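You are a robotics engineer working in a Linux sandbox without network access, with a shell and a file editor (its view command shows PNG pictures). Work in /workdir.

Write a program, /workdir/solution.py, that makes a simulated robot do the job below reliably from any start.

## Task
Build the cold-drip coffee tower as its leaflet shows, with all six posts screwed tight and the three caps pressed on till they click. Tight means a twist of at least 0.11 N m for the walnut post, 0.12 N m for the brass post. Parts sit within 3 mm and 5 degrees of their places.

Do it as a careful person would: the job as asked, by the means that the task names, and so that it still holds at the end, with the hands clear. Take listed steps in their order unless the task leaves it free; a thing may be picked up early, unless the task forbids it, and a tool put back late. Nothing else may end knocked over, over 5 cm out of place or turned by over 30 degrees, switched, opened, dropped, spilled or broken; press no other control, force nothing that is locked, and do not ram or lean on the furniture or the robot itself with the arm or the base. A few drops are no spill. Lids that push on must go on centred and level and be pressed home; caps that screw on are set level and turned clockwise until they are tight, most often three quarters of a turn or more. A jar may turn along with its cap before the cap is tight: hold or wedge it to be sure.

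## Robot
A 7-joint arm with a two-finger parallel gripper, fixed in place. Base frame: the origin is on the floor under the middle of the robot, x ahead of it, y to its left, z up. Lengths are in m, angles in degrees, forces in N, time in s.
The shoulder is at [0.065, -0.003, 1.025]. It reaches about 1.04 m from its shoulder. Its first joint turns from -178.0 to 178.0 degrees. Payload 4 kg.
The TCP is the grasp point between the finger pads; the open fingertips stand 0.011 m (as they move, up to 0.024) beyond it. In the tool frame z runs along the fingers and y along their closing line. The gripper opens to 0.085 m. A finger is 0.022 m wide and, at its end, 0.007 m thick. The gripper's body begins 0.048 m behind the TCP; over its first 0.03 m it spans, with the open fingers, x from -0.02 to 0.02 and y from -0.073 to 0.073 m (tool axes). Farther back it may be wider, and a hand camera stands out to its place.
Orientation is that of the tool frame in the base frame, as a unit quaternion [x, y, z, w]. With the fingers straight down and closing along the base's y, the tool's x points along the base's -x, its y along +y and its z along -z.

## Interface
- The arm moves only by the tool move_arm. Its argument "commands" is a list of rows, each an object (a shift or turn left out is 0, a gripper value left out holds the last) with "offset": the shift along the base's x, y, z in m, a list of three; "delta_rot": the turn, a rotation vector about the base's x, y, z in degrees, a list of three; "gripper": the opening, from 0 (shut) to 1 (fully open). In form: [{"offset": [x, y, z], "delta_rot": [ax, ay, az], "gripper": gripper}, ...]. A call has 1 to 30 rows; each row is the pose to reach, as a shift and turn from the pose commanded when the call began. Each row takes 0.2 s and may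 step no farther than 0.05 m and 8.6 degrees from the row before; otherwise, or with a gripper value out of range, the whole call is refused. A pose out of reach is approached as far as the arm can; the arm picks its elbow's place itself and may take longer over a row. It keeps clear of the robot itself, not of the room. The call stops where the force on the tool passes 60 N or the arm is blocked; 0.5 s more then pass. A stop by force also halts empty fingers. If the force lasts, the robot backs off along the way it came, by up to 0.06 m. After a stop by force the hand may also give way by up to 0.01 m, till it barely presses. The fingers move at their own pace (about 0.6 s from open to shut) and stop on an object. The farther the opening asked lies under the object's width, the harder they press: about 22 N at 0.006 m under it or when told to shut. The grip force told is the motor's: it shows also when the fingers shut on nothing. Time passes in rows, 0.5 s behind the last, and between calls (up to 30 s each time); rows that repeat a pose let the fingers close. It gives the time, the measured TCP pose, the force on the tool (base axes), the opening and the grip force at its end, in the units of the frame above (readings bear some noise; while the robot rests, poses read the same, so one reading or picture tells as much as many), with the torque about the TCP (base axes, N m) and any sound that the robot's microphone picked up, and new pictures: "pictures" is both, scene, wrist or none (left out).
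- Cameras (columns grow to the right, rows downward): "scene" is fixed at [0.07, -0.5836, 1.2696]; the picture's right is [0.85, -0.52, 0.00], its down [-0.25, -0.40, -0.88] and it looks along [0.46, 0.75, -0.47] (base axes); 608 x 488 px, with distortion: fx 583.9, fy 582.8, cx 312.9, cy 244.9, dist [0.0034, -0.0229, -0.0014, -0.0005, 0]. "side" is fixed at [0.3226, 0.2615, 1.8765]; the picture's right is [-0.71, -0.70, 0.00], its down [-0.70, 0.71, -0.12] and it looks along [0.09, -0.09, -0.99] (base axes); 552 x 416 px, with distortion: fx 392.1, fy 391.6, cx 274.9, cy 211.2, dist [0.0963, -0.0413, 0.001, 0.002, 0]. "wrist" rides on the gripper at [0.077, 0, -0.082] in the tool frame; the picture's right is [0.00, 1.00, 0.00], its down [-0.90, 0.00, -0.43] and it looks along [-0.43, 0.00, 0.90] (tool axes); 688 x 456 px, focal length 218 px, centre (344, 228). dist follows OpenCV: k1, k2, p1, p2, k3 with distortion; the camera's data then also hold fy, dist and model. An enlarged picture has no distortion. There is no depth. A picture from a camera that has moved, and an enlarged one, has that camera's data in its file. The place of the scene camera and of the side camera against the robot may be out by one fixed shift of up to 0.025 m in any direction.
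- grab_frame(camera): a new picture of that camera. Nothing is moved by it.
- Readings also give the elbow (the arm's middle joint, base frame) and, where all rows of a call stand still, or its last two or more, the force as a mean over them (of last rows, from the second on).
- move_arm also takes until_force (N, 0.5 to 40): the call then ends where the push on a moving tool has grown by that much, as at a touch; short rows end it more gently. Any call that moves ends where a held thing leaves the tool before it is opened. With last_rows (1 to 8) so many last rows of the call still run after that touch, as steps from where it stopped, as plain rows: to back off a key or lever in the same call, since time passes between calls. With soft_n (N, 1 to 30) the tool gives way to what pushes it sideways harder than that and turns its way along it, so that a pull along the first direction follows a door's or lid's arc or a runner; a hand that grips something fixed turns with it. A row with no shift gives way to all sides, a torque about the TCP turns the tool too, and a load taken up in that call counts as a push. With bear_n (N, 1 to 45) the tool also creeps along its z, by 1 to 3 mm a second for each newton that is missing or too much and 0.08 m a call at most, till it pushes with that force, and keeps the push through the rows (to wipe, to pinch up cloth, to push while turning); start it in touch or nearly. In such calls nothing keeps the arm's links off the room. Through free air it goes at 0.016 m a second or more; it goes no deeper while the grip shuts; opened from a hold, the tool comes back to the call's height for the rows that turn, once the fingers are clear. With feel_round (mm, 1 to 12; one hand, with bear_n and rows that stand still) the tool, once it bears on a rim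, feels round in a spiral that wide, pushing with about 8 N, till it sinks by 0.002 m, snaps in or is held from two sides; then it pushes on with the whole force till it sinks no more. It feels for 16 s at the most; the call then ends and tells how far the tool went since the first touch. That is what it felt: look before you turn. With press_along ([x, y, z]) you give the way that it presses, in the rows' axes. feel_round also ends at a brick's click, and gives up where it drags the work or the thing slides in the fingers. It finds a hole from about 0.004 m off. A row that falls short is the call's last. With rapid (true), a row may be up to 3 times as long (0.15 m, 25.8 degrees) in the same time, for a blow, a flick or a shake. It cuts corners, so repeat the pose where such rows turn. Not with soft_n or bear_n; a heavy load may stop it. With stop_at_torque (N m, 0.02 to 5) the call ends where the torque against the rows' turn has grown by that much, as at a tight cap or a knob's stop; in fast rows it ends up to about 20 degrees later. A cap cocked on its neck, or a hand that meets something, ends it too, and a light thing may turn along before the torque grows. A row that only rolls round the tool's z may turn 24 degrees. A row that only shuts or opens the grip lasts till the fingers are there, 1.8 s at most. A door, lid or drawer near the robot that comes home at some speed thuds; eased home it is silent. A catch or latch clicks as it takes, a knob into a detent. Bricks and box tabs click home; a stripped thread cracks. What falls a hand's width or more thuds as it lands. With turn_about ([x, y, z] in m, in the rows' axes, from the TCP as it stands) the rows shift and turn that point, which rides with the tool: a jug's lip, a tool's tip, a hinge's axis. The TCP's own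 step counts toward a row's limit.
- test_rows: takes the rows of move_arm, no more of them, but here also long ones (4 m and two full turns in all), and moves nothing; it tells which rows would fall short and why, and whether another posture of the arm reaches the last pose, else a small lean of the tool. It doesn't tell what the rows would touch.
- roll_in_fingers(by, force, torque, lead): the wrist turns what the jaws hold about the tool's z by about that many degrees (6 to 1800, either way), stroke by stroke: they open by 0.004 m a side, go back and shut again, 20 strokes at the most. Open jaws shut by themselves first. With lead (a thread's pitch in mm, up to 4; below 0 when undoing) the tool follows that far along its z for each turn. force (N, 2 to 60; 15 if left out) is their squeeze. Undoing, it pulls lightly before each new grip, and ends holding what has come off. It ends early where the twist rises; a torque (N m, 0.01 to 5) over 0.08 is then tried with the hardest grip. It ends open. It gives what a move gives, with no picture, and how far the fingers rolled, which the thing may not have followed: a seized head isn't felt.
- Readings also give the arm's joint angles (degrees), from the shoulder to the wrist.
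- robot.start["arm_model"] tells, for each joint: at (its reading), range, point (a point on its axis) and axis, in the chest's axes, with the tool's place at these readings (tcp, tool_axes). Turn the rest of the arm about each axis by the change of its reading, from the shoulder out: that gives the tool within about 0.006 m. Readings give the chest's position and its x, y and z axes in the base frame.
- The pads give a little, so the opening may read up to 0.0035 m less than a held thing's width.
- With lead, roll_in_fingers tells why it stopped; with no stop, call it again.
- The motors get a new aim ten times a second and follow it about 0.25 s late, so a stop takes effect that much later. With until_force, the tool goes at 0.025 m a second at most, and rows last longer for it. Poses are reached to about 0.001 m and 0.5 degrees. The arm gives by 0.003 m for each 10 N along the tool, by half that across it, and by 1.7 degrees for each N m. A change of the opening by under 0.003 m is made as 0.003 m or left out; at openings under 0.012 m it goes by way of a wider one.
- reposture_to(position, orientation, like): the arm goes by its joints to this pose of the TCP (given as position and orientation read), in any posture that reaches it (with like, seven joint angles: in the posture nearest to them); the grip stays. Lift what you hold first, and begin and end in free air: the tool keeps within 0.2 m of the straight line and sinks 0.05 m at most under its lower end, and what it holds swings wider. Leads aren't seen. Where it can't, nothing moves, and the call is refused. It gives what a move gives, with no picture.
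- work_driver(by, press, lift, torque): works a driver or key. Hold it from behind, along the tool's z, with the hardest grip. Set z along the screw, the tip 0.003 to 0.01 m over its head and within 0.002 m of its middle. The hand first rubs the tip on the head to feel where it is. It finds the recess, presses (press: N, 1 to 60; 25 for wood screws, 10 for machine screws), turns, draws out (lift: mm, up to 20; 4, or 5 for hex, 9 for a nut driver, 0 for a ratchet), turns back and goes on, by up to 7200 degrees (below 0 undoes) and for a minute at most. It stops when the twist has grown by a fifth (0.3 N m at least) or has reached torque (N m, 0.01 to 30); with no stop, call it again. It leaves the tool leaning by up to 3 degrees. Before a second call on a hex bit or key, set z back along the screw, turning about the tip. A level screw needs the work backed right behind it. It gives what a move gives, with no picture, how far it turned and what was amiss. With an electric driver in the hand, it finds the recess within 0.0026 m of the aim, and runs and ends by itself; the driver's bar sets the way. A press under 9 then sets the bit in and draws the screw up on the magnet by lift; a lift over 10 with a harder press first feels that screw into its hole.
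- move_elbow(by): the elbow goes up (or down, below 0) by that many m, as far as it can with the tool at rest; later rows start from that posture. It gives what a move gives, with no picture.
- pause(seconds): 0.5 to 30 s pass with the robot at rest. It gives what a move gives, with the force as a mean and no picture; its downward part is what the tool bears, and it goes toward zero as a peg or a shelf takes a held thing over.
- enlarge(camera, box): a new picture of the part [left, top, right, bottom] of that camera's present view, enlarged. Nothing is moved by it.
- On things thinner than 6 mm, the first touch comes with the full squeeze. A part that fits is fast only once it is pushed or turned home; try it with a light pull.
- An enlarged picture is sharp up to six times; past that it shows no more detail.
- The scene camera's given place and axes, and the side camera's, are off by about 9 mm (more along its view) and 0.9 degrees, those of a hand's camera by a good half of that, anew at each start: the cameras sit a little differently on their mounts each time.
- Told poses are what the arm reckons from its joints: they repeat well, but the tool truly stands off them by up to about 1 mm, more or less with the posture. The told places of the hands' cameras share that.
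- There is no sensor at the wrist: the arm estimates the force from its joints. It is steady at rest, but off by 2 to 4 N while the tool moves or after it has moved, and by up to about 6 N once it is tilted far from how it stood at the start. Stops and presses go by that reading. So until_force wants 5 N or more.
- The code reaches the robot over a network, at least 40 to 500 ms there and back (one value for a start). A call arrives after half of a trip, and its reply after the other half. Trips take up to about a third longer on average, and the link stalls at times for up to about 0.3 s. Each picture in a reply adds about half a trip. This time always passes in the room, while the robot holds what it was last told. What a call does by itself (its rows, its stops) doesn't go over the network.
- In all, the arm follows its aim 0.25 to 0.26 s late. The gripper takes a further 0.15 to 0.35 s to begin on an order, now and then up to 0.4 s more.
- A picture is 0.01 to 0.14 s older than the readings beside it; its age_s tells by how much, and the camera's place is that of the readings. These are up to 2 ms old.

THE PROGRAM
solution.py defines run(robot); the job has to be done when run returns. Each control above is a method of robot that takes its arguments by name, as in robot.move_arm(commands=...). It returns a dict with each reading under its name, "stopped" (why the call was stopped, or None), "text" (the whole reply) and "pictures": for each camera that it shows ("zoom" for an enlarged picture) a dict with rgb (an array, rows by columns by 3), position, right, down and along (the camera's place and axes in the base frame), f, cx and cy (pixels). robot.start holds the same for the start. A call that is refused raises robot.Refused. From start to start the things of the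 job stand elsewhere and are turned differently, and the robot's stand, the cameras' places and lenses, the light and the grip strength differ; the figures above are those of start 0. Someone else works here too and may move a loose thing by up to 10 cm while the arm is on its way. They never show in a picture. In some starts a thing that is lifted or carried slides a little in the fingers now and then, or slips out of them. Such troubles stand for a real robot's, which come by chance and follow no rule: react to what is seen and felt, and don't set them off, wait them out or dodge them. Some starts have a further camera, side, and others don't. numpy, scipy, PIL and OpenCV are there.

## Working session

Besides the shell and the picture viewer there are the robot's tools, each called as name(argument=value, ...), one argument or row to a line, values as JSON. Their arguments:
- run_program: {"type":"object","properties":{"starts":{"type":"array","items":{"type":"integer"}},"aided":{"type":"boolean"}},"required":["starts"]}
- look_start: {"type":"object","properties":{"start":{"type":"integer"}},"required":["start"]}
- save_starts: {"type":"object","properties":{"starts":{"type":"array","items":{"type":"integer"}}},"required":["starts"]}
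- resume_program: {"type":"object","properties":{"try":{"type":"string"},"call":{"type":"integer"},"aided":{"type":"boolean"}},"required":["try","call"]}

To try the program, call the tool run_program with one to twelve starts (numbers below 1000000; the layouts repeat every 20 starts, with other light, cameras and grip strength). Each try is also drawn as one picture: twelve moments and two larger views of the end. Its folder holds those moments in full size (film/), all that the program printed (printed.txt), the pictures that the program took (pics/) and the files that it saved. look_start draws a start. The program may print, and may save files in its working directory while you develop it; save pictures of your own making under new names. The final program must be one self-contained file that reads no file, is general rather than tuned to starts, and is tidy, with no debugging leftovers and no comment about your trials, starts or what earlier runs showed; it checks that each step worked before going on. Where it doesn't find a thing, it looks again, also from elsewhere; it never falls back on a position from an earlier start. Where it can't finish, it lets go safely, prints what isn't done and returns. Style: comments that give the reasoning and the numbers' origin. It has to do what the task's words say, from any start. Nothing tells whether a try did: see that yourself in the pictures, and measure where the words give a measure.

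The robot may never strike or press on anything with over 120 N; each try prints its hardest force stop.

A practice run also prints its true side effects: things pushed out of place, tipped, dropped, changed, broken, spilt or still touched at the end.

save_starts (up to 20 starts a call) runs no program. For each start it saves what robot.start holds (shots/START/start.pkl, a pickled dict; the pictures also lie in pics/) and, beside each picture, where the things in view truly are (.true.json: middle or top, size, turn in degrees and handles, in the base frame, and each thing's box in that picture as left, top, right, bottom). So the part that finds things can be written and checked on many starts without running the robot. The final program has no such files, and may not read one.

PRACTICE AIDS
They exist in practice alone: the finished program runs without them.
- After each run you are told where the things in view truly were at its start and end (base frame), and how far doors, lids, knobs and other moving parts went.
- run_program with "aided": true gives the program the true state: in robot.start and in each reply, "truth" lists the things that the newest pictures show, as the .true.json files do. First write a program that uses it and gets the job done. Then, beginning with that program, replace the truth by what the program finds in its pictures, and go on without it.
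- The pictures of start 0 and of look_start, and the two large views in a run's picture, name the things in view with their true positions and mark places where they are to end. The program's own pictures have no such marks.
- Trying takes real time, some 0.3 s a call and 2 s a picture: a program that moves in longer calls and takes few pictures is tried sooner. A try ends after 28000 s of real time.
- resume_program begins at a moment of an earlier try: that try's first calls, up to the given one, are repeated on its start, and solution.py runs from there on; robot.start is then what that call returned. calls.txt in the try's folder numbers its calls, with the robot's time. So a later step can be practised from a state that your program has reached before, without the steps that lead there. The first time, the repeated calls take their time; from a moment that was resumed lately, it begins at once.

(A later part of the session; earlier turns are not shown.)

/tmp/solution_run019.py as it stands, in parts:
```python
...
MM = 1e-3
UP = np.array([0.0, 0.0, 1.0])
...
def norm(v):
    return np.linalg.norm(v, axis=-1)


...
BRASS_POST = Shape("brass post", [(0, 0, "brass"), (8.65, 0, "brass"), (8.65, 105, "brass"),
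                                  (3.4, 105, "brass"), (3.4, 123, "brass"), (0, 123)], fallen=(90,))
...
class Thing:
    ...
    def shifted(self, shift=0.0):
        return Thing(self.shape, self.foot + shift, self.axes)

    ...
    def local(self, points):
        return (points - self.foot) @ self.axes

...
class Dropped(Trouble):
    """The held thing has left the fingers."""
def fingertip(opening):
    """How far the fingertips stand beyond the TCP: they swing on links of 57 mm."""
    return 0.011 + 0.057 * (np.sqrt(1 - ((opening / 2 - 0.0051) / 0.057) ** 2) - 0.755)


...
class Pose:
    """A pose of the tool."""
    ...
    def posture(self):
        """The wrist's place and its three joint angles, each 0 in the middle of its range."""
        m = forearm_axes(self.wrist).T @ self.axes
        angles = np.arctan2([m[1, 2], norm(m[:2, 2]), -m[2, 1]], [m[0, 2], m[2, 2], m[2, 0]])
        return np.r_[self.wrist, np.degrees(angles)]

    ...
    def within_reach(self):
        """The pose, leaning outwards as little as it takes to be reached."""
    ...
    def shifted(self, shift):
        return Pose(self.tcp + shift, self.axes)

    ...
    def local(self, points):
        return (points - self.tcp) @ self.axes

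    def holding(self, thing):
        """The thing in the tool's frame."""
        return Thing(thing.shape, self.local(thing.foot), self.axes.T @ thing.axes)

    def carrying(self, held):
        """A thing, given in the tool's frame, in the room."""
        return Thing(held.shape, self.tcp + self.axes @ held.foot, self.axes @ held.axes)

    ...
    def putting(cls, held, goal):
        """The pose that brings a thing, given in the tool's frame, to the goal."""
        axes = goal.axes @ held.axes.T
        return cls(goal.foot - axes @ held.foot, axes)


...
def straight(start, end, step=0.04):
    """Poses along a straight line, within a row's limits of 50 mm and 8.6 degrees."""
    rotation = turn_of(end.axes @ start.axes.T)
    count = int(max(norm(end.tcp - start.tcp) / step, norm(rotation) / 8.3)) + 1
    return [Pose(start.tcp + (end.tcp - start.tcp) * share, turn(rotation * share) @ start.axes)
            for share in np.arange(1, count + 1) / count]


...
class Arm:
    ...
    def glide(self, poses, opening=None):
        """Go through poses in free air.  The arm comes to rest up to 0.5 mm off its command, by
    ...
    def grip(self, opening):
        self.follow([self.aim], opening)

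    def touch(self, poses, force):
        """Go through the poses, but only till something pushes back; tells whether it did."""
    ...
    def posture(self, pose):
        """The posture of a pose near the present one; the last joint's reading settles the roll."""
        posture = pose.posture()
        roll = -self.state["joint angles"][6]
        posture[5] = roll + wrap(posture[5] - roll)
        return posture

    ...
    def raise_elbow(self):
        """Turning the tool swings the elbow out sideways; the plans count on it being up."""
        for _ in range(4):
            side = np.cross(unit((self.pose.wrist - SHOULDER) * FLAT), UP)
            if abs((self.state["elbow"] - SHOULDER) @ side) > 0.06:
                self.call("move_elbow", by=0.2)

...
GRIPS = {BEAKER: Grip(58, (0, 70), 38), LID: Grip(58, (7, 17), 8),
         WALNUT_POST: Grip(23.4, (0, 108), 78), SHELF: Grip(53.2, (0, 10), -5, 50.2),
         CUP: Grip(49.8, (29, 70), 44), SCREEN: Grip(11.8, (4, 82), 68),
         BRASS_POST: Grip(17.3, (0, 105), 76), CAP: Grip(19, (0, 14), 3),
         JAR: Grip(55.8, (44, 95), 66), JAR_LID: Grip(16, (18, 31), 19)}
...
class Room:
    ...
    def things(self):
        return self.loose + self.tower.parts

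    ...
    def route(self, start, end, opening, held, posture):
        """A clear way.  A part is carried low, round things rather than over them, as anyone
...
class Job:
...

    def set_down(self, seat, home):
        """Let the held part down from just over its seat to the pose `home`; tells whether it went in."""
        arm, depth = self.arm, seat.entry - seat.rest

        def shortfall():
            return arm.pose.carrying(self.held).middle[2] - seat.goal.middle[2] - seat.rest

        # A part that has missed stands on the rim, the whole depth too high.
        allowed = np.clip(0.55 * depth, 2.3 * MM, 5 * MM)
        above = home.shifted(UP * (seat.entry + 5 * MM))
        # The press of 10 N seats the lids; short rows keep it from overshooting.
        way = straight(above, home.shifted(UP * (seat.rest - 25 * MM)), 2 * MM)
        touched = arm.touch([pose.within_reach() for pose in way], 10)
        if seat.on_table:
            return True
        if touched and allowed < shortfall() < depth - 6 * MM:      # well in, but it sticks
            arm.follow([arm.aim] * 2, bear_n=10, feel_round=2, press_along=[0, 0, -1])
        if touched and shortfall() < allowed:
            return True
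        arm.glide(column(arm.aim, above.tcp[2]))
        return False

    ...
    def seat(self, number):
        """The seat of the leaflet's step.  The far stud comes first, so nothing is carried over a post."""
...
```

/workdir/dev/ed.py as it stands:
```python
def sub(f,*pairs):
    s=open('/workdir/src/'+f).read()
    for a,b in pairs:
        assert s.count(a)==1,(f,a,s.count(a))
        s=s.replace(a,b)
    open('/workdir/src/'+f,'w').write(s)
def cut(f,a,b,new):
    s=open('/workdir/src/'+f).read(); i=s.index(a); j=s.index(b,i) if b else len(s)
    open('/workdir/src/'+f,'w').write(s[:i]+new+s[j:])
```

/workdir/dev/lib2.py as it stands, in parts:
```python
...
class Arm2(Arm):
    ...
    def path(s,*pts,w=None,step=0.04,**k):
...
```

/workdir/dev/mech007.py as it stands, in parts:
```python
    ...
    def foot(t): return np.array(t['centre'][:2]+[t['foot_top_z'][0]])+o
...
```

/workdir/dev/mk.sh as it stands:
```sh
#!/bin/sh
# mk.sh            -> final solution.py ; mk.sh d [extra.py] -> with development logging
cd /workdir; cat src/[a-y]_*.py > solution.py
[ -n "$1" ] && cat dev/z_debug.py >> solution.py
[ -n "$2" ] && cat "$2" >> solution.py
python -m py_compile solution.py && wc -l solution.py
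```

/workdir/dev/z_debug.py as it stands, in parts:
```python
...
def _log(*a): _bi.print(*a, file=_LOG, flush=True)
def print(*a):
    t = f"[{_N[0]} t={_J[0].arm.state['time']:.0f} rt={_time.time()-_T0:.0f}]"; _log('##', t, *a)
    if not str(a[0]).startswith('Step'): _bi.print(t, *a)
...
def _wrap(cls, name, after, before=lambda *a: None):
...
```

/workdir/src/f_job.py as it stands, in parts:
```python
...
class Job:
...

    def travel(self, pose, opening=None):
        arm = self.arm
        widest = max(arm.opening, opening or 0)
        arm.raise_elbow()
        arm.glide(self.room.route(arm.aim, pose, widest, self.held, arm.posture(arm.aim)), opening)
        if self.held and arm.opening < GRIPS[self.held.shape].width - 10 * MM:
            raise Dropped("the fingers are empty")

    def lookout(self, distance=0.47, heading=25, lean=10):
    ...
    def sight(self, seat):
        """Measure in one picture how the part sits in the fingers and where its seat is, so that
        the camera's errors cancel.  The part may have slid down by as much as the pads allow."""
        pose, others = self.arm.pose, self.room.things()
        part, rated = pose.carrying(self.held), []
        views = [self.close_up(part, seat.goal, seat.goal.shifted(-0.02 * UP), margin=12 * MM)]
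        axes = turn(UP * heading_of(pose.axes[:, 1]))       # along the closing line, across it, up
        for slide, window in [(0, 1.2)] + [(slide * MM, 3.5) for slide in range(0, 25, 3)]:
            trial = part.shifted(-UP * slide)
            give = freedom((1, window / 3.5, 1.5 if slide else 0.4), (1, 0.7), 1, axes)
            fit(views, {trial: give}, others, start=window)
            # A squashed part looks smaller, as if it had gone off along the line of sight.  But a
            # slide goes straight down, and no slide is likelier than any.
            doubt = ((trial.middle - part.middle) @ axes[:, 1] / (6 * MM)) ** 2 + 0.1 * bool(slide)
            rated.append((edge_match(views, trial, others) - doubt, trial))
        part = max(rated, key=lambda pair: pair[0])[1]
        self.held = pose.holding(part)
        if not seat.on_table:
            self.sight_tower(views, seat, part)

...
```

View /workdir/pics/a.png

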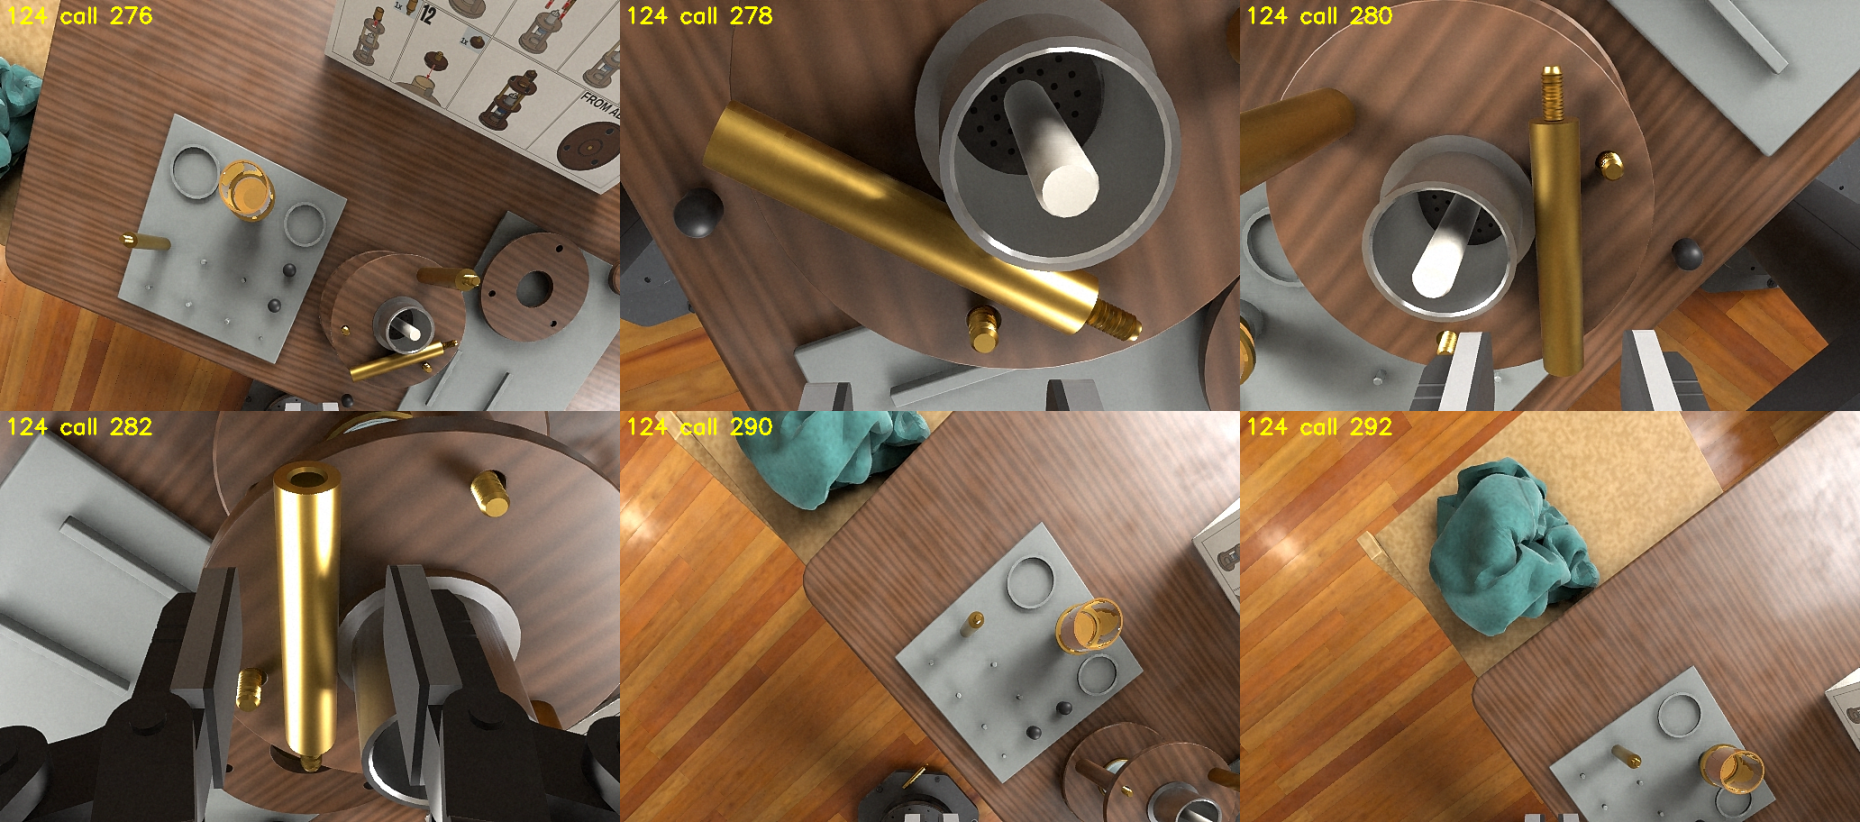

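```bash
cd /workdir && python - <<'E'
import sys; sys.path.insert(0,'dev')
from ed import *
sub('f_job.py',
('''    def travel(self, pose, opening=None):
        arm = self.arm
        widest = max(arm.opening, opening or 0)
        arm.raise_elbow()
        arm.glide(self.room.route(arm.aim, pose, widest, self.held, arm.posture(arm.aim)), opening)
        if self.held and arm.opening < GRIPS[self.held.shape].width - 10 * MM:
            raise Dropped("the fingers are empty")
''','''    def check_hold(self):
        """The opening tells whether the part is still held: empty fingers shut to 12 mm under its
        width.  They may also have caught a sliding brass post by its M8 stud; then the post hangs
        at least so low that its shoulder has passed their tips."""
        held, opening = self.held, self.arm.opening
        if held and opening < GRIPS[held.shape].width - 10.5 * MM:
            raise Dropped("the fingers are empty")
        if held and held.shape is BRASS_POST and opening < 10 * MM:
            tips = held.local([0, 0, fingertip(opening)])[2]
            held.foot = held.foot - held.axis * max(0, GRIPS[BRASS_POST].band[-1] - tips)

    def travel(self, pose, opening=None):
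        arm = self.arm
        widest = max(arm.opening, opening or 0)
        arm.raise_elbow()
        self.check_hold()
        arm.glide(self.room.route(arm.aim, pose, widest, self.held, arm.posture(arm.aim)), opening)
'''),
('''        pose, others = self.arm.pose, self.room.things()
        part, rated = pose.carrying(self.held), []
''','''        self.check_hold()
        pose, others = self.arm.pose, self.room.things()
        part, rated = pose.carrying(self.held), []
'''))
E
grep -n "self.travel(" src/f_job.py; cat runs/020_start124/pics/000_wrist.json; python - <<'E'
import pickle,glob
print(sorted(glob.glob('/workdir/shots/*')))
E
```

```text
66:            self.travel(self.lookout(*place))
80:                self.travel(pose)
112:            self.travel(Pose.pointing(tcp, heading, lean).within_reach())
214:            self.travel(pose, GRIPS[shape].opening)
237:        self.travel(backed(Pose.putting(held, thing), held).within_reach(), grip.opening)
321:        self.travel(over(seat.entry + HOVER).within_reach())
434:        self.travel(back, grip.opening)
451:        self.travel(pose.shifted(8 * MM * UP), 0)
530:                       lambda: self.travel(self.lookout())):
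{"position": [0.3776, 0.0744, 1.1216], "right": [0.0001, 1.0, 0.0013], "down": [0.9021, -0.0006, 0.4314], "along": [0.4314, 0.0011, -0.9021], "f": 218.1, "cx": 344.0, "cy": 228.0, "age_s": 0.046}['/workdir/shots/0', '/workdir/shots/1', '/workdir/shots/10', '/workdir/shots/11', '/workdir/shots/12', '/workdir/shots/13', '/workdir/shots/14', '/workdir/shots/15', '/workdir/shots/16', '/workdir/shots/17', '/workdir/shots/18', '/workdir/shots/19', '/workdir/shots/2', '/workdir/shots/3', '/workdir/shots/4', '/workdir/shots/5', '/workdir/shots/6', '/workdir/shots/7', '/workdir/shots/8', '/workdir/shots/9']
```

```bash
cd /workdir && cat > dev/z_stud.py <<'E'

# ============ development: brass posts re-gripped by their studs (not part of the final program)
_S = dict(rng=None, done=set(), pending=None)
_pick = Job.pick
def _pk2(self, thing, held):
    S, arm = _S, self.arm
    if S['rng'] is None: S['rng'] = np.random.default_rng(int(arm.wide['rgb'].sum()) % 100000)
    _pick(self, thing, held)
    natural = norm(np.array(arm.wide['position']) - [0.3776, 0.0744, 1.1216]) < 1e-3
    if natural or thing.shape is not BRASS_POST or self.done in S['done'] or thing.tilt > 3: return
    S['done'].add(self.done)
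    slide = S['rng'].uniform(30, 39) * MM; believed = self.held
    down = Pose.putting(believed, thing)
    arm.touch(straight(arm.aim, down, 3 * MM), 8); arm.grip(GRIPS[BRASS_POST].opening)
    arm.glide([down.shifted(UP * slide)] * 2); arm.grip(GRIPS[BRASS_POST].width - 12 * MM)
    true = arm.pose.holding(thing); true.foot[1] = believed.foot[1]
    arm.glide(straight(arm.aim, arm.aim.shifted(15 * MM * UP), 5 * MM))
    early = S['rng'].random() < 0.3
    _log('STUD slide', round(slide * 1e3, 1), 'early' if early else 'late', 'true foot', true.foot * 1e3, 'w', arm.opening * 1e3)
    S['pending'] = None if early else (true, slide)
Job.pick = _pk2
_travel = Job.travel
def _tr(self, pose, opening=None):
    if not (_S['pending'] and self.held): return _travel(self, pose, opening)
    (true, slide), believed, _S['pending'] = _S['pending'], self.held, None
    self.held = true
    try: _travel(self, pose.shifted(UP * slide).within_reach())
    finally: self.held = believed
    self.arm.glide([pose])
Job.travel = _tr
_wrap(Job, 'check_hold', lambda s, b, r: b is not None and s.held and norm(s.held.foot - b) > 0 and _log('HOLD moved', (s.held.foot - b) * 1e3), lambda s: s.held and s.held.foot.copy())
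_wrap(Job, 'sight', lambda s, b, r, seat: s.held and s.held.shape is BRASS_POST and _log('HELD foot', s.held.foot * 1e3))
_wrap(Job, 'set_down', lambda s, b, r, seat, home: _log('POKE', seat.shape.name, r))
E
export OMP_NUM_THREADS=1 OPENBLAS_NUM_THREADS=1; sh dev/mk.sh d dev/z_stud.py && cd dev && timeout 400 python mock.py 4
```

```text
2022 solution.py
4 t=528 calls=218 pics=82 cpu=210 bea 0/0 r-3/-3 | bea 0/0 r16/-3 | wal 0/0 r-5/-4 | wal 0/0 r-0/35 | wal 0/0 r4/-9 | she 0/0 r24/46 | fil 0/0 r-35/-3 | dri 0/0 r6/-3 | bra 0/0 r-10/-4 | bra 0/0 r-5/5 | bra 0/0 r-0/6 | she 0/0 r-42/-23 | cap 18/18 r-40/36 | cap 0/0 r-43/5 | cap 0/0 r-44/6 | jar 0/0 r1/-3 | jar 0/0 r-3/-3
```

run_program(
  starts=[124,100,103,117],
)

```text
start 124: the program ran to its end; ended at 1791 s after 378 calls; force stops 0; side effects: none; picture: runs/021_start124/film.png
truly, at the start (base frame, m): tower base middle [0.52, 0.1, 0.767], turned -90.0 degrees; ring shelf middle [0.468, -0.09, 0.771], turned -90.0 degrees; ring shelf middle [0.64, -0.09, 0.771], turned -90.0 degrees; blue-banded beaker middle [0.387, 0.497, 0.785], turned -25.0 degrees; beaker lid middle [0.44, -0.213, 0.766], turned -90.0 degrees; steel filter cup middle [0.585, 0.245, 0.793], turned -90.0 degrees; drip screen middle [0.53, -0.213, 0.799], turned -90.0 degrees; amber water jar middle [0.585, 0.32, 0.805], turned -90.0 degrees; jar lid middle [0.715, -0.21, 0.774], turned 87.0 degrees; walnut post middle [0.415, 0.415, 0.823], turned -90.0 degrees; brass post middle [0.48, 0.415, 0.819], turned -90.0 degrees; post cap middle [0.372, 0.075, 0.76], turned -171.0 degrees; walnut post middle [0.415, 0.355, 0.823], turned -90.0 degrees; brass post middle [0.48, 0.355, 0.819], turned -90.0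 degrees; post cap middle [0.465, 0.24, 0.768], turned 0.0 degrees; walnut post middle [0.415, 0.295, 0.823], turned -90.0 degrees
truly, at the end (base frame, m): tower base middle [0.519, 0.099, 0.767], turned -90.0 degrees; ring shelf middle [0.519, 0.099, 0.885], turned -89.0 degrees; ring shelf middle [0.519, 0.099, 1.0], turned -89.0 degrees; blue-banded beaker middle [0.519, 0.099, 0.807], turned -70.0 degrees; beaker lid middle [0.519, 0.1, 0.843], turned -29.0 degrees; steel filter cup middle [0.518, 0.099, 0.899], turned -133.0 degrees; drip screen middle [0.518, 0.099, 0.91], turned -40.0 degrees; amber water jar middle [0.519, 0.099, 1.012], turned -104.0 degrees; jar lid middle [0.519, 0.099, 1.069], turned 118.0 degrees; walnut post middle [0.489, 0.046, 0.837], turned -117.0 degrees; brass post middle [0.489, 0.046, 0.951], turned -155.0 degrees; post cap middle [0.58, 0.1, 1.016], turned 40.0 degrees; walnut post middle [0.488, 0.152, 0.837], turned -150.0 degrees; brass post middle [0.488, 0.152, 0.951], turned -127.0 degrees; post cap middle [0.488, 0.152, 1.016], turned -66.0 degrees; walnut post middle [0.58, 0.1, 0.837], turned -114.0 degrees
[57 t=230 rt=686]   the beaker lid is not where it was seen
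[376 t=1784 rt=3835] The tower is built.

start 100: the program ran to its end; ended at 1868 s after 466 calls; force stops 0; side effects: none; picture: runs/021_start100/film.png
truly, at the start (base frame, m): tower base middle [0.52, 0.2, 0.767], turned -90.0 degrees; ring shelf middle [0.468, 0.01, 0.771], turned -90.0 degrees; ring shelf middle [0.64, 0.01, 0.771], turned -90.0 degrees; blue-banded beaker middle [0.521, 0.634, 0.785], turned 168.0 degrees; beaker lid middle [0.44, -0.113, 0.766], turned -90.0 degrees; steel filter cup middle [0.585, 0.345, 0.793], turned -90.0 degrees; drip screen middle [0.53, -0.113, 0.799], turned -90.0 degrees; amber water jar middle [0.585, 0.42, 0.805], turned -90.0 degrees; jar lid middle [0.397, -0.201, 0.766], turned -18.0 degrees; walnut post middle [0.415, 0.515, 0.823], turned -90.0 degrees; brass post middle [0.48, 0.515, 0.819], turned -90.0 degrees; post cap middle [0.672, 0.278, 0.76], turned -72.0 degrees; walnut post middle [0.415, 0.455, 0.823], turned -90.0 degrees; brass post middle [0.48, 0.455, 0.819], turned -90.0 degrees; post cap middle [0.505, 0.356, 0.768], turned -28.0 degrees; walnut post middle [0.415, 0.395, 0.823], turned -90.0 degrees
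truly, at the end (base frame, m): tower base middle [0.52, 0.199, 0.767], turned -89.0 degrees; ring shelf middle [0.521, 0.2, 0.885], turned -89.0 degrees; ring shelf middle [0.521, 0.199, 1.0], turned -89.0 degrees; blue-banded beaker middle [0.52, 0.199, 0.807], turned 153.0 degrees; beaker lid middle [0.521, 0.2, 0.843], turned -14.0 degrees; steel filter cup middle [0.522, 0.2, 0.899], turned -119.0 degrees; drip screen middle [0.521, 0.199, 0.91], turned -45.0 degrees; amber water jar middle [0.521, 0.199, 1.012], turned -118.0 degrees; jar lid middle [0.521, 0.2, 1.069], turned 28.0 degrees; walnut post middle [0.49, 0.146, 0.837], turned -116.0 degrees; brass post middle [0.49, 0.146, 0.951], turned -138.0 degrees; post cap middle [0.49, 0.146, 1.016], turned -86.0 degrees; walnut post middle [0.488, 0.252, 0.837], turned -51.0 degrees; brass post middle [0.488, 0.252, 0.951], turned -116.0 degrees; post cap middle [0.488, 0.252, 1.016], turned -87.0 degrees; walnut post middle [0.581, 0.2, 0.837], turned -115.0 degrees
[160 t=744 rt=1848]   the drip screen is not where it was seen
[219 t=902 rt=2191]   the brass post does not sit in its place
[269 t=1110 rt=2669]   the brass post does not sit in its place
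[320 t=1312 rt=3038]   the brass post does not sit in its place
[464 t=1862 rt=3991] The tower is built.

start 103: the program ran to its end; ended at 1683 s after 518 calls; force stops 0; side effects: none; picture: runs/021_start103/film.png
truly, at the start (base frame, m): tower base middle [0.62, 0.2, 0.767], turned -90.0 degrees; ring shelf middle [0.568, 0.01, 0.771], turned -90.0 degrees; ring shelf middle [0.74, 0.01, 0.771], turned -90.0 degrees; blue-banded beaker middle [0.685, 0.505, 0.793], turned -90.0 degrees; beaker lid middle [0.54, -0.113, 0.766], turned -90.0 degrees; steel filter cup middle [0.685, 0.345, 0.793], turned -90.0 degrees; drip screen middle [0.63, -0.113, 0.799], turned -90.0 degrees; amber water jar middle [0.685, 0.42, 0.805], turned -90.0 degrees; jar lid middle [0.725, -0.113, 0.774], turned -90.0 degrees; walnut post middle [0.515, 0.515, 0.823], turned -90.0 degrees; brass post middle [0.58, 0.515, 0.819], turned -90.0 degrees; post cap middle [0.491, 0.315, 0.768], turned 106.0 degrees; walnut post middle [0.515, 0.455, 0.823], turned -90.0 degrees; brass post middle [0.58, 0.455, 0.819], turned -90.0 degrees; post cap middle [0.569, 0.327, 0.768], turned 119.0 degrees; walnut post middle [0.515, 0.395, 0.823], turned -90.0 degrees
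truly, at the end (base frame, m): tower base middle [0.617, 0.195, 0.767], turned -90.0 degrees; ring shelf middle [0.616, 0.195, 0.885], turned -90.0 degrees; ring shelf middle [0.74, 0.01, 0.771], turned -90.0 degrees; blue-banded beaker middle [0.617, 0.194, 0.807], turned -135.0 degrees; beaker lid middle [0.616, 0.194, 0.843], turned -105.0 degrees; steel filter cup middle [0.614, 0.194, 0.899], turned -135.0 degrees; drip screen middle [0.615, 0.194, 0.911], turned -61.0 degrees; amber water jar middle [0.685, 0.42, 0.805], turned -90.0 degrees; jar lid middle [0.725, -0.113, 0.774], turned -90.0 degrees; walnut post middle [0.586, 0.142, 0.837], turned -114.0 degrees; brass post middle [0.586, 0.142, 0.955], turned -121.0 degrees; post cap middle [0.491, 0.315, 0.768], turned 106.0 degrees; walnut post middle [0.586, 0.248, 0.837], turned -146.0 degrees; brass post middle [0.586, 0.248, 0.951], turned -117.0 degrees; post cap middle [0.569, 0.327, 0.768], turned 120.0 degrees; walnut post middle [0.678, 0.194, 0.837], turned -112.0 degrees
[223 t=865 rt=2168]   the brass post does not go into its place
[296 t=1128 rt=2759]   the brass post does not sit in its place
[379 t=1372 rt=3204]   the brass post does not sit in its place
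[416 t=1459 rt=3331]   the brass post does not sit in its place
[441 t=1511 rt=3405]   the brass post does not sit in its place
[466 t=1566 rt=3480]   the brass post does not sit in its place
[491 t=1621 rt=3558]   the brass post does not sit in its place
[516 t=1676 rt=3630]   the brass post does not sit in its place
[516 t=1676 rt=3630] Giving up, as 6 attempts have failed.  Not done: brass post, shelf, cap, cap, cap, jar, jar lid

start 117: the program ran to its end; ended at 1983 s after 519 calls; force stops 0; side effects: none; picture: runs/021_start117/film.png
truly, at the start (base frame, m): tower base middle [0.62, 0.15, 0.767], turned -90.0 degrees; ring shelf middle [0.568, -0.04, 0.771], turned -90.0 degrees; ring shelf middle [0.74, -0.04, 0.771], turned -90.0 degrees; blue-banded beaker middle [0.619, 0.554, 0.785], turned -3.0 degrees; beaker lid middle [0.54, -0.163, 0.766], turned -90.0 degrees; steel filter cup middle [0.685, 0.295, 0.793], turned -90.0 degrees; drip screen middle [0.63, -0.163, 0.799], turned -90.0 degrees; amber water jar middle [0.685, 0.37, 0.805], turned -90.0 degrees; jar lid middle [0.509, -0.253, 0.766], turned 75.0 degrees; walnut post middle [0.515, 0.465, 0.823], turned -90.0 degrees; brass post middle [0.58, 0.465, 0.819], turned -90.0 degrees; post cap middle [0.504, 0.085, 0.76], turned 10.0 degrees; walnut post middle [0.515, 0.405, 0.823], turned -90.0 degrees; brass post middle [0.58, 0.405, 0.819], turned -90.0 degrees; post cap middle [0.565, 0.29, 0.768], turned 0.0 degrees; walnut post middle [0.515, 0.345, 0.823], turned -90.0 degrees
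truly, at the end (base frame, m): tower base middle [0.621, 0.147, 0.767], turned -89.0 degrees; ring shelf middle [0.62, 0.147, 0.885], turned -89.0 degrees; ring shelf middle [0.621, 0.146, 1.0], turned -89.0 degrees; blue-banded beaker middle [0.621, 0.146, 0.807], turned -17.0 degrees; beaker lid middle [0.621, 0.146, 0.843], turned -30.0 degrees; steel filter cup middle [0.62, 0.147, 0.899], turned -134.0 degrees; drip screen middle [0.619, 0.147, 0.91], turned -59.0 degrees; amber water jar middle [0.621, 0.146, 1.012], turned -104.0 degrees; jar lid middle [0.621, 0.146, 1.069], turned 120.0 degrees; walnut post middle [0.591, 0.093, 0.837], turned -113.0 degrees; brass post middle [0.591, 0.093, 0.951], turned -135.0 degrees; post cap middle [0.682, 0.148, 1.016], turned 42.0 degrees; walnut post middle [0.589, 0.199, 0.837], turned -143.0 degrees; brass post middle [0.589, 0.199, 0.951], turned -123.0 degrees; post cap middle [0.589, 0.199, 1.016], turned -59.0 degrees; walnut post middle [0.682, 0.148, 0.837], turned -110.0 degrees
[224 t=905 rt=2253]   the brass post does not go into its place
[335 t=1238 rt=2971]   the brass post does not sit in its place
[517 t=1976 rt=4219] The tower is built.
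```

```bash
cd /workdir; for s in 100 103 117; do echo == $s; grep -n -E "STUD|HOLD|HELD|^sight|^accept|POKE|LOWERED|^##|TRANSFER|confirm" runs/021_start$s/dbg.txt | awk '/Step 8 /{p=1} /Step 11 /{p=0} p' | cut -c1-200 | awk '/POKE brass post False/{n++; next} {if(n){print "   POKE False x" n; n=0}; print}' | head -90; done
```

```text
== 100
238:## [200 t=856 rt=2089] Step 8 of 17 is done: drip screen.
239:TRANSFER brass post@[479.6 395.5 756.4] tilt 0.0 h-28 -> brass post@[580.4 199.7 888.5] tilt 0.0 h0 lean 0/0 [ 0.  61.1 -1.7] [ 0.  78.1  5.7]
241:confirm 202 brass post@[479.5 395.4 756.5] tilt 0.3 h13 m=0.54 e=0.61
250:STUD slide 31.5 late true foot [  0.9   0.  131.8] w 7.1000000000000005
253:HOLD moved [ 0.1  0.1 28.4]
254:sight 213 held moved [ 0.3 -0.  28.7] [ 0.2 -0.2  0. ] goal [579.9 200.2 888.5] moved [-0.5  0.5 -0. ] yaw 0.6 e=0.66 p=0.38 tower=0.57
255:HELD foot [  0.9  -0.  129.2]
257:sight 215 held moved [ 0.9 -0.4  0. ] [0.1 0.3 0. ] goal [580.1 200.2 888.4] moved [ 0.2  0.  -0. ] yaw 0.6 e=0.70 p=0.37 tower=0.58
258:HELD foot [  1.9  -0.4 129.3]
260:POKE brass post True
261:LOWERED brass post foot off [2.5 0.9 6.4] tilt 0.5
264:accept 219 brass post [1.1 0.5 6.9] tilt 0.4 m=0.41
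265:## [219 t=902 rt=2191]   the brass post does not sit in its place
289:confirm 243 brass post@[580.4 200.2 888.4] tilt 0.0 h142 m=0.30 e=0.51
290:accept 244 brass post [-0.1 -0.3  4.2] tilt 0.4 m=0.33
297:## [250 t=1069 rt=2576] Step 9 of 17 is done: brass post.
298:TRANSFER brass post@[479.5 455.4 756.4] tilt 0.0 h145 -> brass post@[488.2 252.5 888.4] tilt 0.0 h0 lean 0/0 [-0.  67.4  2.4] [ 0.  71.9 -0.1]
300:confirm 252 brass post@[479.8 455.5 756.5] tilt 0.3 h19 m=0.53 e=0.61
309:STUD slide 32.0 late true foot [ -0.    0.  132.6] w 7.1000000000000005
312:HOLD moved [-0.1 -0.  27.8]
313:sight 263 held moved [ 1.2 -0.9 27.9] [ 0.2 -0.3  0. ] goal [490.  252.6 888.4] moved [1.8 0.1 0. ] yaw -0.3 e=0.67 p=0.52 tower=0.65
314:HELD foot [  1.1  -0.9 129.1]
316:sight 265 held moved [0.3 1.1 0. ] [-0.3  0.2  0. ] goal [490.2 252.3 888.5] moved [ 0.2 -0.3  0. ] yaw -0.3 e=0.64 p=0.61 tower=0.62
317:HELD foot [  1.3   0.2 129.1]
319:POKE brass post True
320:LOWERED brass post foot off [-0.5 -0.2  7.2] tilt 0.2
323:accept 269 brass post [-0.5  0.5  7.5] tilt 0.5 m=0.54
324:## [269 t=1110 rt=2669]   the brass post does not sit in its place
347:confirm 293 brass post@[488.1 252.  888.5] tilt 0.0 h-152 m=0.41 e=0.54
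348:accept 294 brass post [-0.4 -0.2  4.5] tilt 0.4 m=0.40
355:## [300 t=1265 rt=2954] Step 10 of 17 is done: brass post.
356:TRANSFER brass post@[479.6 515.6 756.4] tilt 0.0 h-55 -> brass post@[489.9 146.6 888.6] tilt 0.0 h0 lean 0/0 [ 0.  76.   5.9] [ 0.  68.6  3.1]
359:confirm 303 brass post@[479.8 515.7 756.5] tilt 0.3 h12 m=0.55 e=0.63
368:STUD slide 32.5 early true foot [  0.4   0.  133. ] w 7.1000000000000005
369:HOLD moved [ 0.1  0.1 27.9]
372:HOLD moved [0. 0. 0.]
373:sight 314 held moved [ 1.1 -0.   0.1] [ 0.1 -0.5  0. ] goal [491.  145.9 888.7] moved [ 1.1 -0.7  0.1] yaw 1.6 e=0.66 p=0.52 tower=0.61
374:HELD foot [  1.6   0.1 129.1]
376:sight 316 held moved [ 0.2 -0.1  0. ] [0.  0.1 0. ] goal [491.  145.8 888.8] moved [ 0.  -0.1  0.1] yaw 1.6 e=0.74 p=0.53 tower=0.57
377:HELD foot [  1.8  -0.  129.1]
379:POKE brass post True
380:LOWERED brass post foot off [0.9 1.2 7.3] tilt 0.1
383:accept 320 brass post [0.3 1.2 7.9] tilt 0.5 m=0.50
384:## [320 t=1312 rt=3038]   the brass post does not sit in its place
406:confirm 344 brass post@[489.7 146.3 888.8] tilt 0.0 h-6 m=0.35 e=0.52
407:accept 345 brass post [-0.7  0.1  4.9] tilt 0.5 m=0.40
== 103
204:## [169 t=763 rt=1874] Step 8 of 17 is done: drip screen.
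205:TRANSFER brass post@[579.3 394.9 756.6] tilt 0.0 h-77 -> brass post@[678.4 199.5 888.7] tilt 0.0 h0 lean 0/0 [ 0.  73.4 -7.7] [ 0.  93.8  1.7]
207:confirm 171 brass post@[579.3 395.1 756.6] tilt 0.3 h19 m=0.51 e=0.59
216:STUD slide 35.7 late true foot [ -0.4   0.  136.8] w 7.2
219:HOLD moved [ 0.1 -0.1 27.6]
220:sight 182 held moved [ 1.8  0.3 27.6] [-0.1  1.3  0. ] goal [680.8 200.  888.6] moved [ 2.5  0.5 -0.1] yaw 0.7 e=0.64 p=0.34 tower=0.47
221:HELD foot [  1.7   0.3 128.9]
223:sight 184 held moved [-1.2  0.  -0.1] [-0.  -0.2  0. ] goal [680.5 199.7 888.6] moved [-0.3 -0.3 -0.1] yaw 1.1 e=0.57 p=0.32 tower=0.47
224:HELD foot [  0.5   0.4 128.9]
   POKE False x1
229:HOLD moved [ 0.  -0.   0.1]
230:sight 188 held moved [-0.9 -0.5 -0.1] [ 0.2 -0.6 -0. ] goal [680.4 199.9 888.5] moved [-0.1  0.2 -0.1] yaw 0.8 e=0.71 p=0.53 tower=0.50
231:HELD foot [ -0.4  -0.1 128.8]
233:HOLD moved [ 0.  -0.   0.1]
234:sight 190 held moved [-1.   0.2 -0. ] [ 0.1 -0.7 -0. ] goal [680.5 199.7 888.5] moved [ 0.1 -0.2 -0. ] yaw 0.8 e=0.69 p=0.33 tower=0.49
235:HELD foot [ -1.4   0.1 128.8]
   POKE False x7
258:HOLD moved [-0.  -0.   0.2]
259:sight 206 held moved [ 2.2 -0.2  0.3] [-0.1  1.1  0. ] goal [681.2 200.8 888.5] moved [0.8 1.1 0. ] yaw 0.8 e=0.71 p=0.54 tower=0.47
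260:HELD foot [  0.7  -0.1 129. ]
262:sight 208 held moved [-1.2 -0.2 -0.1] [-0.1 -1.  -0. ] goal [680.7 200.9 888.7] moved [-0.6  0.   0.2] yaw 0.7 e=0.67 p=0.40 tower=0.40
263:HELD foot [ -0.5  -0.3 129. ]
   POKE False x7
286:LOWERED brass post foot off [ 4.2 -1.1 33.5] tilt 1.8
287:## [223 t=865 rt=2168]   the brass post does not go into its place
290:sight 226 held moved [1.9 0.8 0.1] [-0.   0.3  0. ] goal [ 560.  -224.   748.6] moved [0. 0. 0.] yaw 0.7 e=0.58 p=0.17 tower=0.00
291:HELD foot [  1.5   0.5 129.1]
293:sight 228 held moved [ 1.9 -0.2  0.1] [-0.   0.6  0. ] goal [ 560.  -224.   748.6] moved [0. 0. 0.] yaw 0.7 e=0.64 p=0.13 tower=0.00
294:HELD foot [  3.3   0.2 129.2]
296:POKE brass post True
297:LOWERED brass post foot off [ 0.5 -0.1  5.3] tilt 0.3
324:confirm 256 brass post@[ 560.2 -224.5  748.6] tilt 0.0 h0 m=0.36 e=0.57
325:TRANSFER brass post@[ 560.2 -224.5  748.6] tilt 0.0 h0 -> brass post@[683.5 198.3 888.7] tilt 0.0 h0 lean 0/0 [ 0.  56.4  5.8] [ 0.  95.1  3. ]
328:confirm 259 brass post@[ 560.9 -224.3  748.6] tilt 0.2 h-47 m=0.34 e=0.54
334:sight 265 held moved [-0.3  0.3 -0.6] [ 0.2  0.4 -0. ] goal [682.8 197.8 888.7] moved [-0.7 -0.5  0.1] yaw -0.8 e=0.75 p=0.65 tower=0.47
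335:HELD foot [ -0.6   0.3 100.7]
337:sight 267 held moved [-0.5  0.1 -0. ] [-0.  -0.2 -0. ] goal [682.7 197.7 888.7] moved [-0.1 -0.1  0. ] yaw -0.6 e=0.78 p=0.54 tower=0.49
338:HELD foot [ -1.1   0.4 100.7]
340:POKE brass post True
341:LOWERED brass post foot off [1.9 0.6 4.3] tilt 0.3
344:accept 271 brass post [1.1 0.9 3.4] tilt 0.4 m=0.43
351:## [277 t=1087 rt=2665] Step 9 of 17 is done: brass post.
352:TRANSFER brass post@[579.2 454.8 756.6] tilt 0.0 h88 -> brass post@[592.4 251.7 888.7] tilt 0.0 h0 lean 0/0 [-0.  82.4 -3.8] [ 0.  82.3 -3.8]
354:confirm 279 brass post@[579.5 455.  756.6] tilt 0.3 h25 m=0.54 e=0.63
363:STUD slide 32.8 late true foot [  0.4   0.  134. ] w 7.2
366:HOLD moved [ 0.1 -0.  27.5]
367:sight 290 held moved [ 1.5 -0.3 27.6] [0.1 1.  0. ] goal [588.4 249.7 888.8] moved [-4.  -2.1  0. ] yaw 1.0 e=0.62 p=0.53 tower=0.55
368:HELD foot [  1.7  -0.3 129.1]
370:sight 292 held moved [ 1.1 -0.9  0. ] [ 0.5  0.9 -0. ] goal [583.4 247.1 888.7] moved [-5.  -2.5 -0. ] yaw 3.1 e=0.56 p=0.56 tower=0.53
371:HELD foot [  2.8  -1.1 129.1]
373:POKE brass post True
374:LOWERED brass post foot off [-0.3  2.2  8.3] tilt 0.2
377:accept 296 brass post [5.6 4.3 6.3] tilt 0.6 m=0.52
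378:## [296 t=1128 rt=2759]   the brass post does not sit in its place
401:confirm 320 brass post@[584.1 249.6 888.8] tilt 0.0 h-95 m=0.46 e=0.55
402:accept 321 brass post [1.2 0.6 3.8] tilt 0.4 m=0.47
409:## [327 t=1288 rt=3008] Step 10 of 17 is done: brass post.
410:TRANSFER brass post@[579.2 514.7 756.6] tilt 0.0 h-106 -> brass post@[590.6 143.5 888.8] tilt 0.0 h0 lean 6/6 [ 0.  78.6 -0.3] [ 0.5 67.7 -4.4]
412:confirm 329 brass post@[579.4 515.  756.6] tilt 0.2 h20 m=0.51 e=0.60
421:STUD slide 35.3 late true foot [-13.3   0.  136.4] w 7.2
425:HOLD moved [-2.9 -0.1 26.9]
426:sight 341 held moved [-1.1 -0.2 27.1] [0.2 0.7 0. ] goal [587.3 143.  888.9] moved [-3.3 -0.5  0.1] yaw 1.5 e=0.63 p=0.47 tower=0.34
427:HELD foot [-10.9  -0.2 128.4]
429:sight 343 held moved [1.3 0.2 0.2] [-0.1  0.7 -0. ] goal [586.2 141.5 888.8] moved [-1.2 -1.5 -0.1] yaw 1.0 e=0.71 p=0.39 tower=0.36
430:HELD foot [ -9.6  -0.  128.6]
   POKE False x1
435:sight 347 held moved [ 2.4 -0.5  0.2] [0.4 1.3 0. ] goal [584.8 141.8 888.7] moved [-1.3  0.3 -0. ] yaw -0.3 e=0.69 p=0.53 tower=0.44
436:HELD foot [ -7.1  -0.5 128.8]
438:sight 349 held moved [-0.1 -0.4 -0.1] [-0.1  0.1 -0. ] goal [585.1 141.6 888.8] moved [ 0.2 -0.2  0.1] yaw -0.3 e=0.69 p=0.51 tower=0.40
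439:HELD foot [ -7.2  -0.9 128.7]
   POKE False x7
462:HOLD moved [-0. -0.  0.]
463:sight 365 held moved [-0.9  1.9 -0. ] [-1.  -0.1 -0.1] goal [585.3 141.6 888.9] moved [0.3 0.  0.1] yaw -0.3 e=0.62 p=0.46 tower=0.43
464:HELD foot [ -8.1   1.  128.6]
466:HOLD moved [-0.  0.  0.]
467:sight 367 held moved [-1.   0.  -0.2] [-0.1 -0.7  0. ] goal [585.3 141.6 889. ] moved [-0.1  0.   0. ] yaw -0.4 e=0.67 p=0.45 tower=0.46
468:HELD foot [ -9.1   1.1 128.5]
   POKE False x4
482:POKE brass post True
483:LOWERED brass post foot off [2.3 1.6 6.1] tilt 0.1
486:## [379 t=1372 rt=3204]   the brass post does not sit in its place
508:confirm 403 brass post@[571.8 140.7 889. ] tilt 0.0 h0 m=0.47 e=0.61
509:TRANSFER brass post@[571.8 140.7 889. ] tilt 0.0 h0 -> brass post@[586.1 141.7 889. ] tilt 0.0 h0 lean 0/0 [ 0.  75.2  0.4] [ 0.  76.7 -0.1]
511:confirm 405 brass post@[572.4 140.5 889. ] tilt 0.2 h60 m=0.47 e=0.64
516:sight 410 held moved [-0.   0.3 -0. ] [ 0.1 -0.   0. ] goal [585.7 141.6 889. ] moved [-0.4 -0.1  0. ] yaw -0.3 e=0.76 p=0.59 tower=0.47
517:HELD foot [ -0.6   0.3 100.9]
519:sight 412 held moved [-0.3 -0.2 -0. ] [ 0.1 -0.   0. ] goal [585.1 141.8 889. ] moved [-0.6  0.2 -0. ] yaw -0.3 e=0.80 p=0.54 tower=0.45
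520:HELD foot [ -0.9   0.1 100.9]
522:POKE brass post True
523:LOWERED brass post foot off [0.9 0.1 3.7] tilt 0.1
== 117
205:## [170 t=792 rt=1929] Step 8 of 17 is done: drip screen.
206:TRANSFER brass post@[579.5 345.3 757. ] tilt 0.0 h94 -> brass post@[680.4 150.2 889.1] tilt 0.0 h0 lean 0/0 [ -0.   68.3 -11.4] [ 0.  91.1 -1.9]
208:confirm 172 brass post@[579.4 345.3 757. ] tilt 0.2 h79 m=0.54 e=0.60
217:STUD slide 38.2 late true foot [  0.2   0.  138.7] w 7.2
220:HOLD moved [-0.  0. 28.]
221:sight 183 held moved [ 1.6 -0.8 28.1] [ 0.1  1.1 -0. ] goal [680.  150.2 889. ] moved [-0.4 -0.  -0.1] yaw 0.4 e=0.59 p=0.36 tower=0.50
222:HELD foot [  1.6  -0.8 129. ]
224:sight 185 held moved [ 0.9 -0.6  0. ] [ 0.2  0.1 -0. ] goal [679.9 150.1 888.9] moved [-0.2 -0.1 -0.1] yaw 0.3 e=0.61 p=0.44 tower=0.51
225:HELD foot [  2.5  -1.4 129. ]
   POKE False x1
230:sight 189 held moved [1.8 0.5 0.1] [-0.1  1.4  0. ] goal [680.  149.7 888.9] moved [ 0.2 -0.4 -0. ] yaw 0.1 e=0.72 p=0.49 tower=0.54
231:HELD foot [  4.3  -0.8 129.1]
233:sight 191 held moved [ 0.2 -0.9 -0. ] [ 0.2  0.3 -0. ] goal [679.7 149.7 888.8] moved [-0.3  0.  -0. ] yaw 0.1 e=0.69 p=0.44 tower=0.52
234:HELD foot [  4.5  -1.7 129.1]
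   POKE False x7
257:sight 207 held moved [-0.2  0.9  0. ] [-0.3 -0.3  0. ] goal [681.5 149.5 888.8] moved [ 1.8 -0.2 -0. ] yaw 0.4 e=0.72 p=0.47 tower=0.51
258:HELD foot [  4.3  -0.8 129.1]
260:sight 209 held moved [-0.1 -0.7 -0.1] [ 0.5  0.  -0. ] goal [681.2 149.5 888.8] moved [-0.3  0.  -0. ] yaw 0.6 e=0.66 p=0.44 tower=0.50
261:HELD foot [  4.2  -1.5 129. ]
   POKE False x7
284:LOWERED brass post foot off [ 6.5 -1.7 35.3] tilt 2.7
285:## [224 t=905 rt=2253]   the brass post does not go into its place
288:sight 227 held moved [2.1 0.6 0. ] [-0.1  0.7  0. ] goal [ 632. -260.  749.] moved [0. 0. 0.] yaw 0.6 e=0.66 p=0.14 tower=0.00
289:HELD foot [  6.3  -0.9 129. ]
291:sight 229 held moved [-0.1  0.7  0. ] [-0.2 -0.2  0. ] goal [ 632. -260.  749.] moved [0. 0. 0.] yaw 0.6 e=0.62 p=0.11 tower=0.00
292:HELD foot [  6.2  -0.2 129. ]
294:POKE brass post True
295:LOWERED brass post foot off [ 1.9 -0.3  1.3] tilt 0.6
322:confirm 257 brass post@[ 627.6 -257.3  749. ] tilt 0.0 h0 m=0.35 e=0.52
323:TRANSFER brass post@[ 627.6 -257.3  749. ] tilt 0.0 h0 -> brass post@[683.8 147.7 888.8] tilt 0.0 h0 lean 0/0 [ 0.  67.1  5.6] [ 0.  91.7 -1.7]
325:confirm 259 brass post@[ 628.2 -257.8  749. ] tilt 0.1 h-48 m=0.35 e=0.51
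330:sight 264 held moved [-0.2 -0.7 -0.3] [-0.1  0.1  0. ] goal [683.3 147.5 888.9] moved [-0.5 -0.2  0.1] yaw -0.2 e=0.73 p=0.59 tower=0.47
331:HELD foot [ -0.3  -0.7 100.6]
333:sight 266 held moved [-0.2 -0.  -0.2] [-0.   0.1  0. ] goal [682.5 146.6 888.9] moved [-0.8 -0.9  0. ] yaw -1.0 e=0.72 p=0.55 tower=0.48
334:HELD foot [ -0.5  -0.8 100.4]
   POKE False x1
339:sight 270 held moved [0.2 0.  0. ] [ 0.1 -0.  -0. ] goal [683.1 147.1 889. ] moved [0.6 0.5 0.1] yaw -0.4 e=0.72 p=0.65 tower=0.47
340:HELD foot [ -0.3  -0.8 100.4]
342:sight 272 held moved [-0.1  0.2  0. ] [-0.1 -0.2 -0. ] goal [682.7 146.8 889. ] moved [-0.4 -0.4 -0. ] yaw -1.0 e=0.73 p=0.49 tower=0.47
343:HELD foot [ -0.4  -0.5 100.4]
345:POKE brass post True
346:LOWERED brass post foot off [2.8 0.7 4.2] tilt 0.6
349:accept 276 brass post [1.1 1.1 3.2] tilt 0.4 m=0.40
356:## [282 t=1148 rt=2779] Step 9 of 17 is done: brass post.
357:TRANSFER brass post@[579.5 405.3 757. ] tilt 0.0 h-7 -> brass post@[592.6 200.7 889.1] tilt 0.0 h0 lean 0/0 [ 0.  74.8 -7. ] [ 0.  79.7  6.7]
359:confirm 284 brass post@[579.3 405.2 757. ] tilt 0.2 h31 m=0.54 e=0.62
368:STUD slide 37.0 late true foot [ -0.4   0.  137.9] w 7.2
371:HOLD moved [-0.1  0.  27.7]
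372:sight 295 held moved [ 0.9 -0.5 28. ] [-0.1  0.6  0. ] goal [592.  200.1 889. ] moved [-0.5 -0.5 -0.1] yaw -0.3 e=0.63 p=0.45 tower=0.56
373:HELD foot [  0.4  -0.5 129.2]
375:sight 297 held moved [-0.3 -0.   0.1] [-0.  -0.5  0. ] goal [590.1 199.7 888.9] moved [-1.9 -0.4 -0.1] yaw 0.7 e=0.60 p=0.50 tower=0.60
376:HELD foot [  0.1  -0.5 129.3]
   POKE False x1
381:sight 301 held moved [ 1.1 -0.7  0.1] [ 0.3  0.8 -0. ] goal [588.1 199.3 888.9] moved [-2.  -0.5 -0.1] yaw 1.7 e=0.66 p=0.55 tower=0.59
382:HELD foot [  1.2  -1.2 129.4]
384:sight 303 held moved [ 0.3  0.2 -0. ] [0.  0.2 0. ] goal [587.9 199.2 888.8] moved [-0.1 -0.1 -0.1] yaw 1.7 e=0.60 p=0.47 tower=0.61
385:HELD foot [  1.5  -1.  129.4]
   POKE False x7
408:sight 319 held moved [ 0.3  0.4 -0.1] [-0.   0.5  0. ] goal [588.  199.1 888.8] moved [ 0.  -0.1 -0. ] yaw 1.7 e=0.41 p=0.44 tower=0.61
409:HELD foot [  1.9  -0.6 129.3]
411:sight 321 held moved [-1.4 -0.4 -0.1] [ 0.1 -0.  -0. ] goal [587.6 198.9 888.8] moved [-0.4 -0.2 -0. ] yaw 1.7 e=0.44 p=0.42 tower=0.62
412:HELD foot [  0.5  -1.1 129.2]
   POKE False x5
429:POKE brass post True
430:LOWERED brass post foot off [0.3 2.  6.2] tilt 0.1
433:## [335 t=1238 rt=2971]   the brass post does not sit in its place
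456:confirm 359 brass post@[575.6 196.3 888.8] tilt 0.0 h0 m=0.47 e=0.58
457:TRANSFER brass post@[575.6 196.3 888.8] tilt 0.0 h0 -> brass post@[588.8 199.4 888.8] tilt 0.0 h0 lean 0/0 [ 0.  77.5  5.8] [ 0.  79.1  4. ]
459:confirm 361 brass post@[575.7 196.5 888.8] tilt 0.1 h2 m=0.43 e=0.56
464:sight 366 held moved [ 0.1 -0.5 -0.1] [-0.2  0.2  0. ] goal [588.  199.2 888.7] moved [-0.8 -0.1 -0. ] yaw 1.7 e=0.62 p=0.67 tower=0.64
465:HELD foot [  0.2  -0.5 101.1]
467:sight 368 held moved [ 0.   0.1 -0. ] [-0.  -0.1 -0. ] goal [587.9 199.1 888.7] moved [-0.1 -0.1 -0.1] yaw 1.7 e=0.62 p=0.62 tower=0.60
468:HELD foot [  0.2  -0.4 101.1]
470:POKE brass post True
471:LOWERED brass post foot off [0.  0.5 3.8] tilt 0.1
474:accept 372 brass post [0.6 0.6 3.7] tilt 0.3 m=0.46
481:## [378 t=1430 rt=3257] Step 10 of 17 is done: brass post.
482:TRANSFER brass post@[579.5 465.3 757. ] tilt 0.0 h122 -> brass post@[590.4  93.9 888.7] tilt 0.0 h0 lean 0/0 [-0.  84.8 -3.2] [ 0.  76.  -6.6]
485:confirm 381 brass post@[579.4 465.2 757. ] tilt 0.2 h30 m=0.58 e=0.64
494:STUD slide 30.3 late true foot [  1.1   0.  130.7] w 7.2
498:HOLD moved [ 0.1 -0.1 28.5]
499:sight 393 held moved [ 2.  -0.8 28.6] [-0.2  0.6  0. ] goal [589.9  94.3 888.7] moved [-0.5  0.4 -0. ] yaw 1.5 e=0.74 p=0.59 tower=0.57
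500:HELD foot [  2.5  -0.8 129. ]
502:sight 395 held moved [ 0.7 -0.3  0.3] [-0.1  0.3  0. ] goal [590.   94.5 888.6] moved [ 0.1  0.2 -0. ] yaw 1.4 e=0.74 p=0.56 tower=0.55
503:HELD foot [  3.2  -1.1 129.3]
505:POKE brass post True
506:LOWERED brass post foot off [1.  0.3 5.8] tilt 0.3
509:accept 399 brass post [1.4 0.7 6. ] tilt 0.3 m=0.48
```

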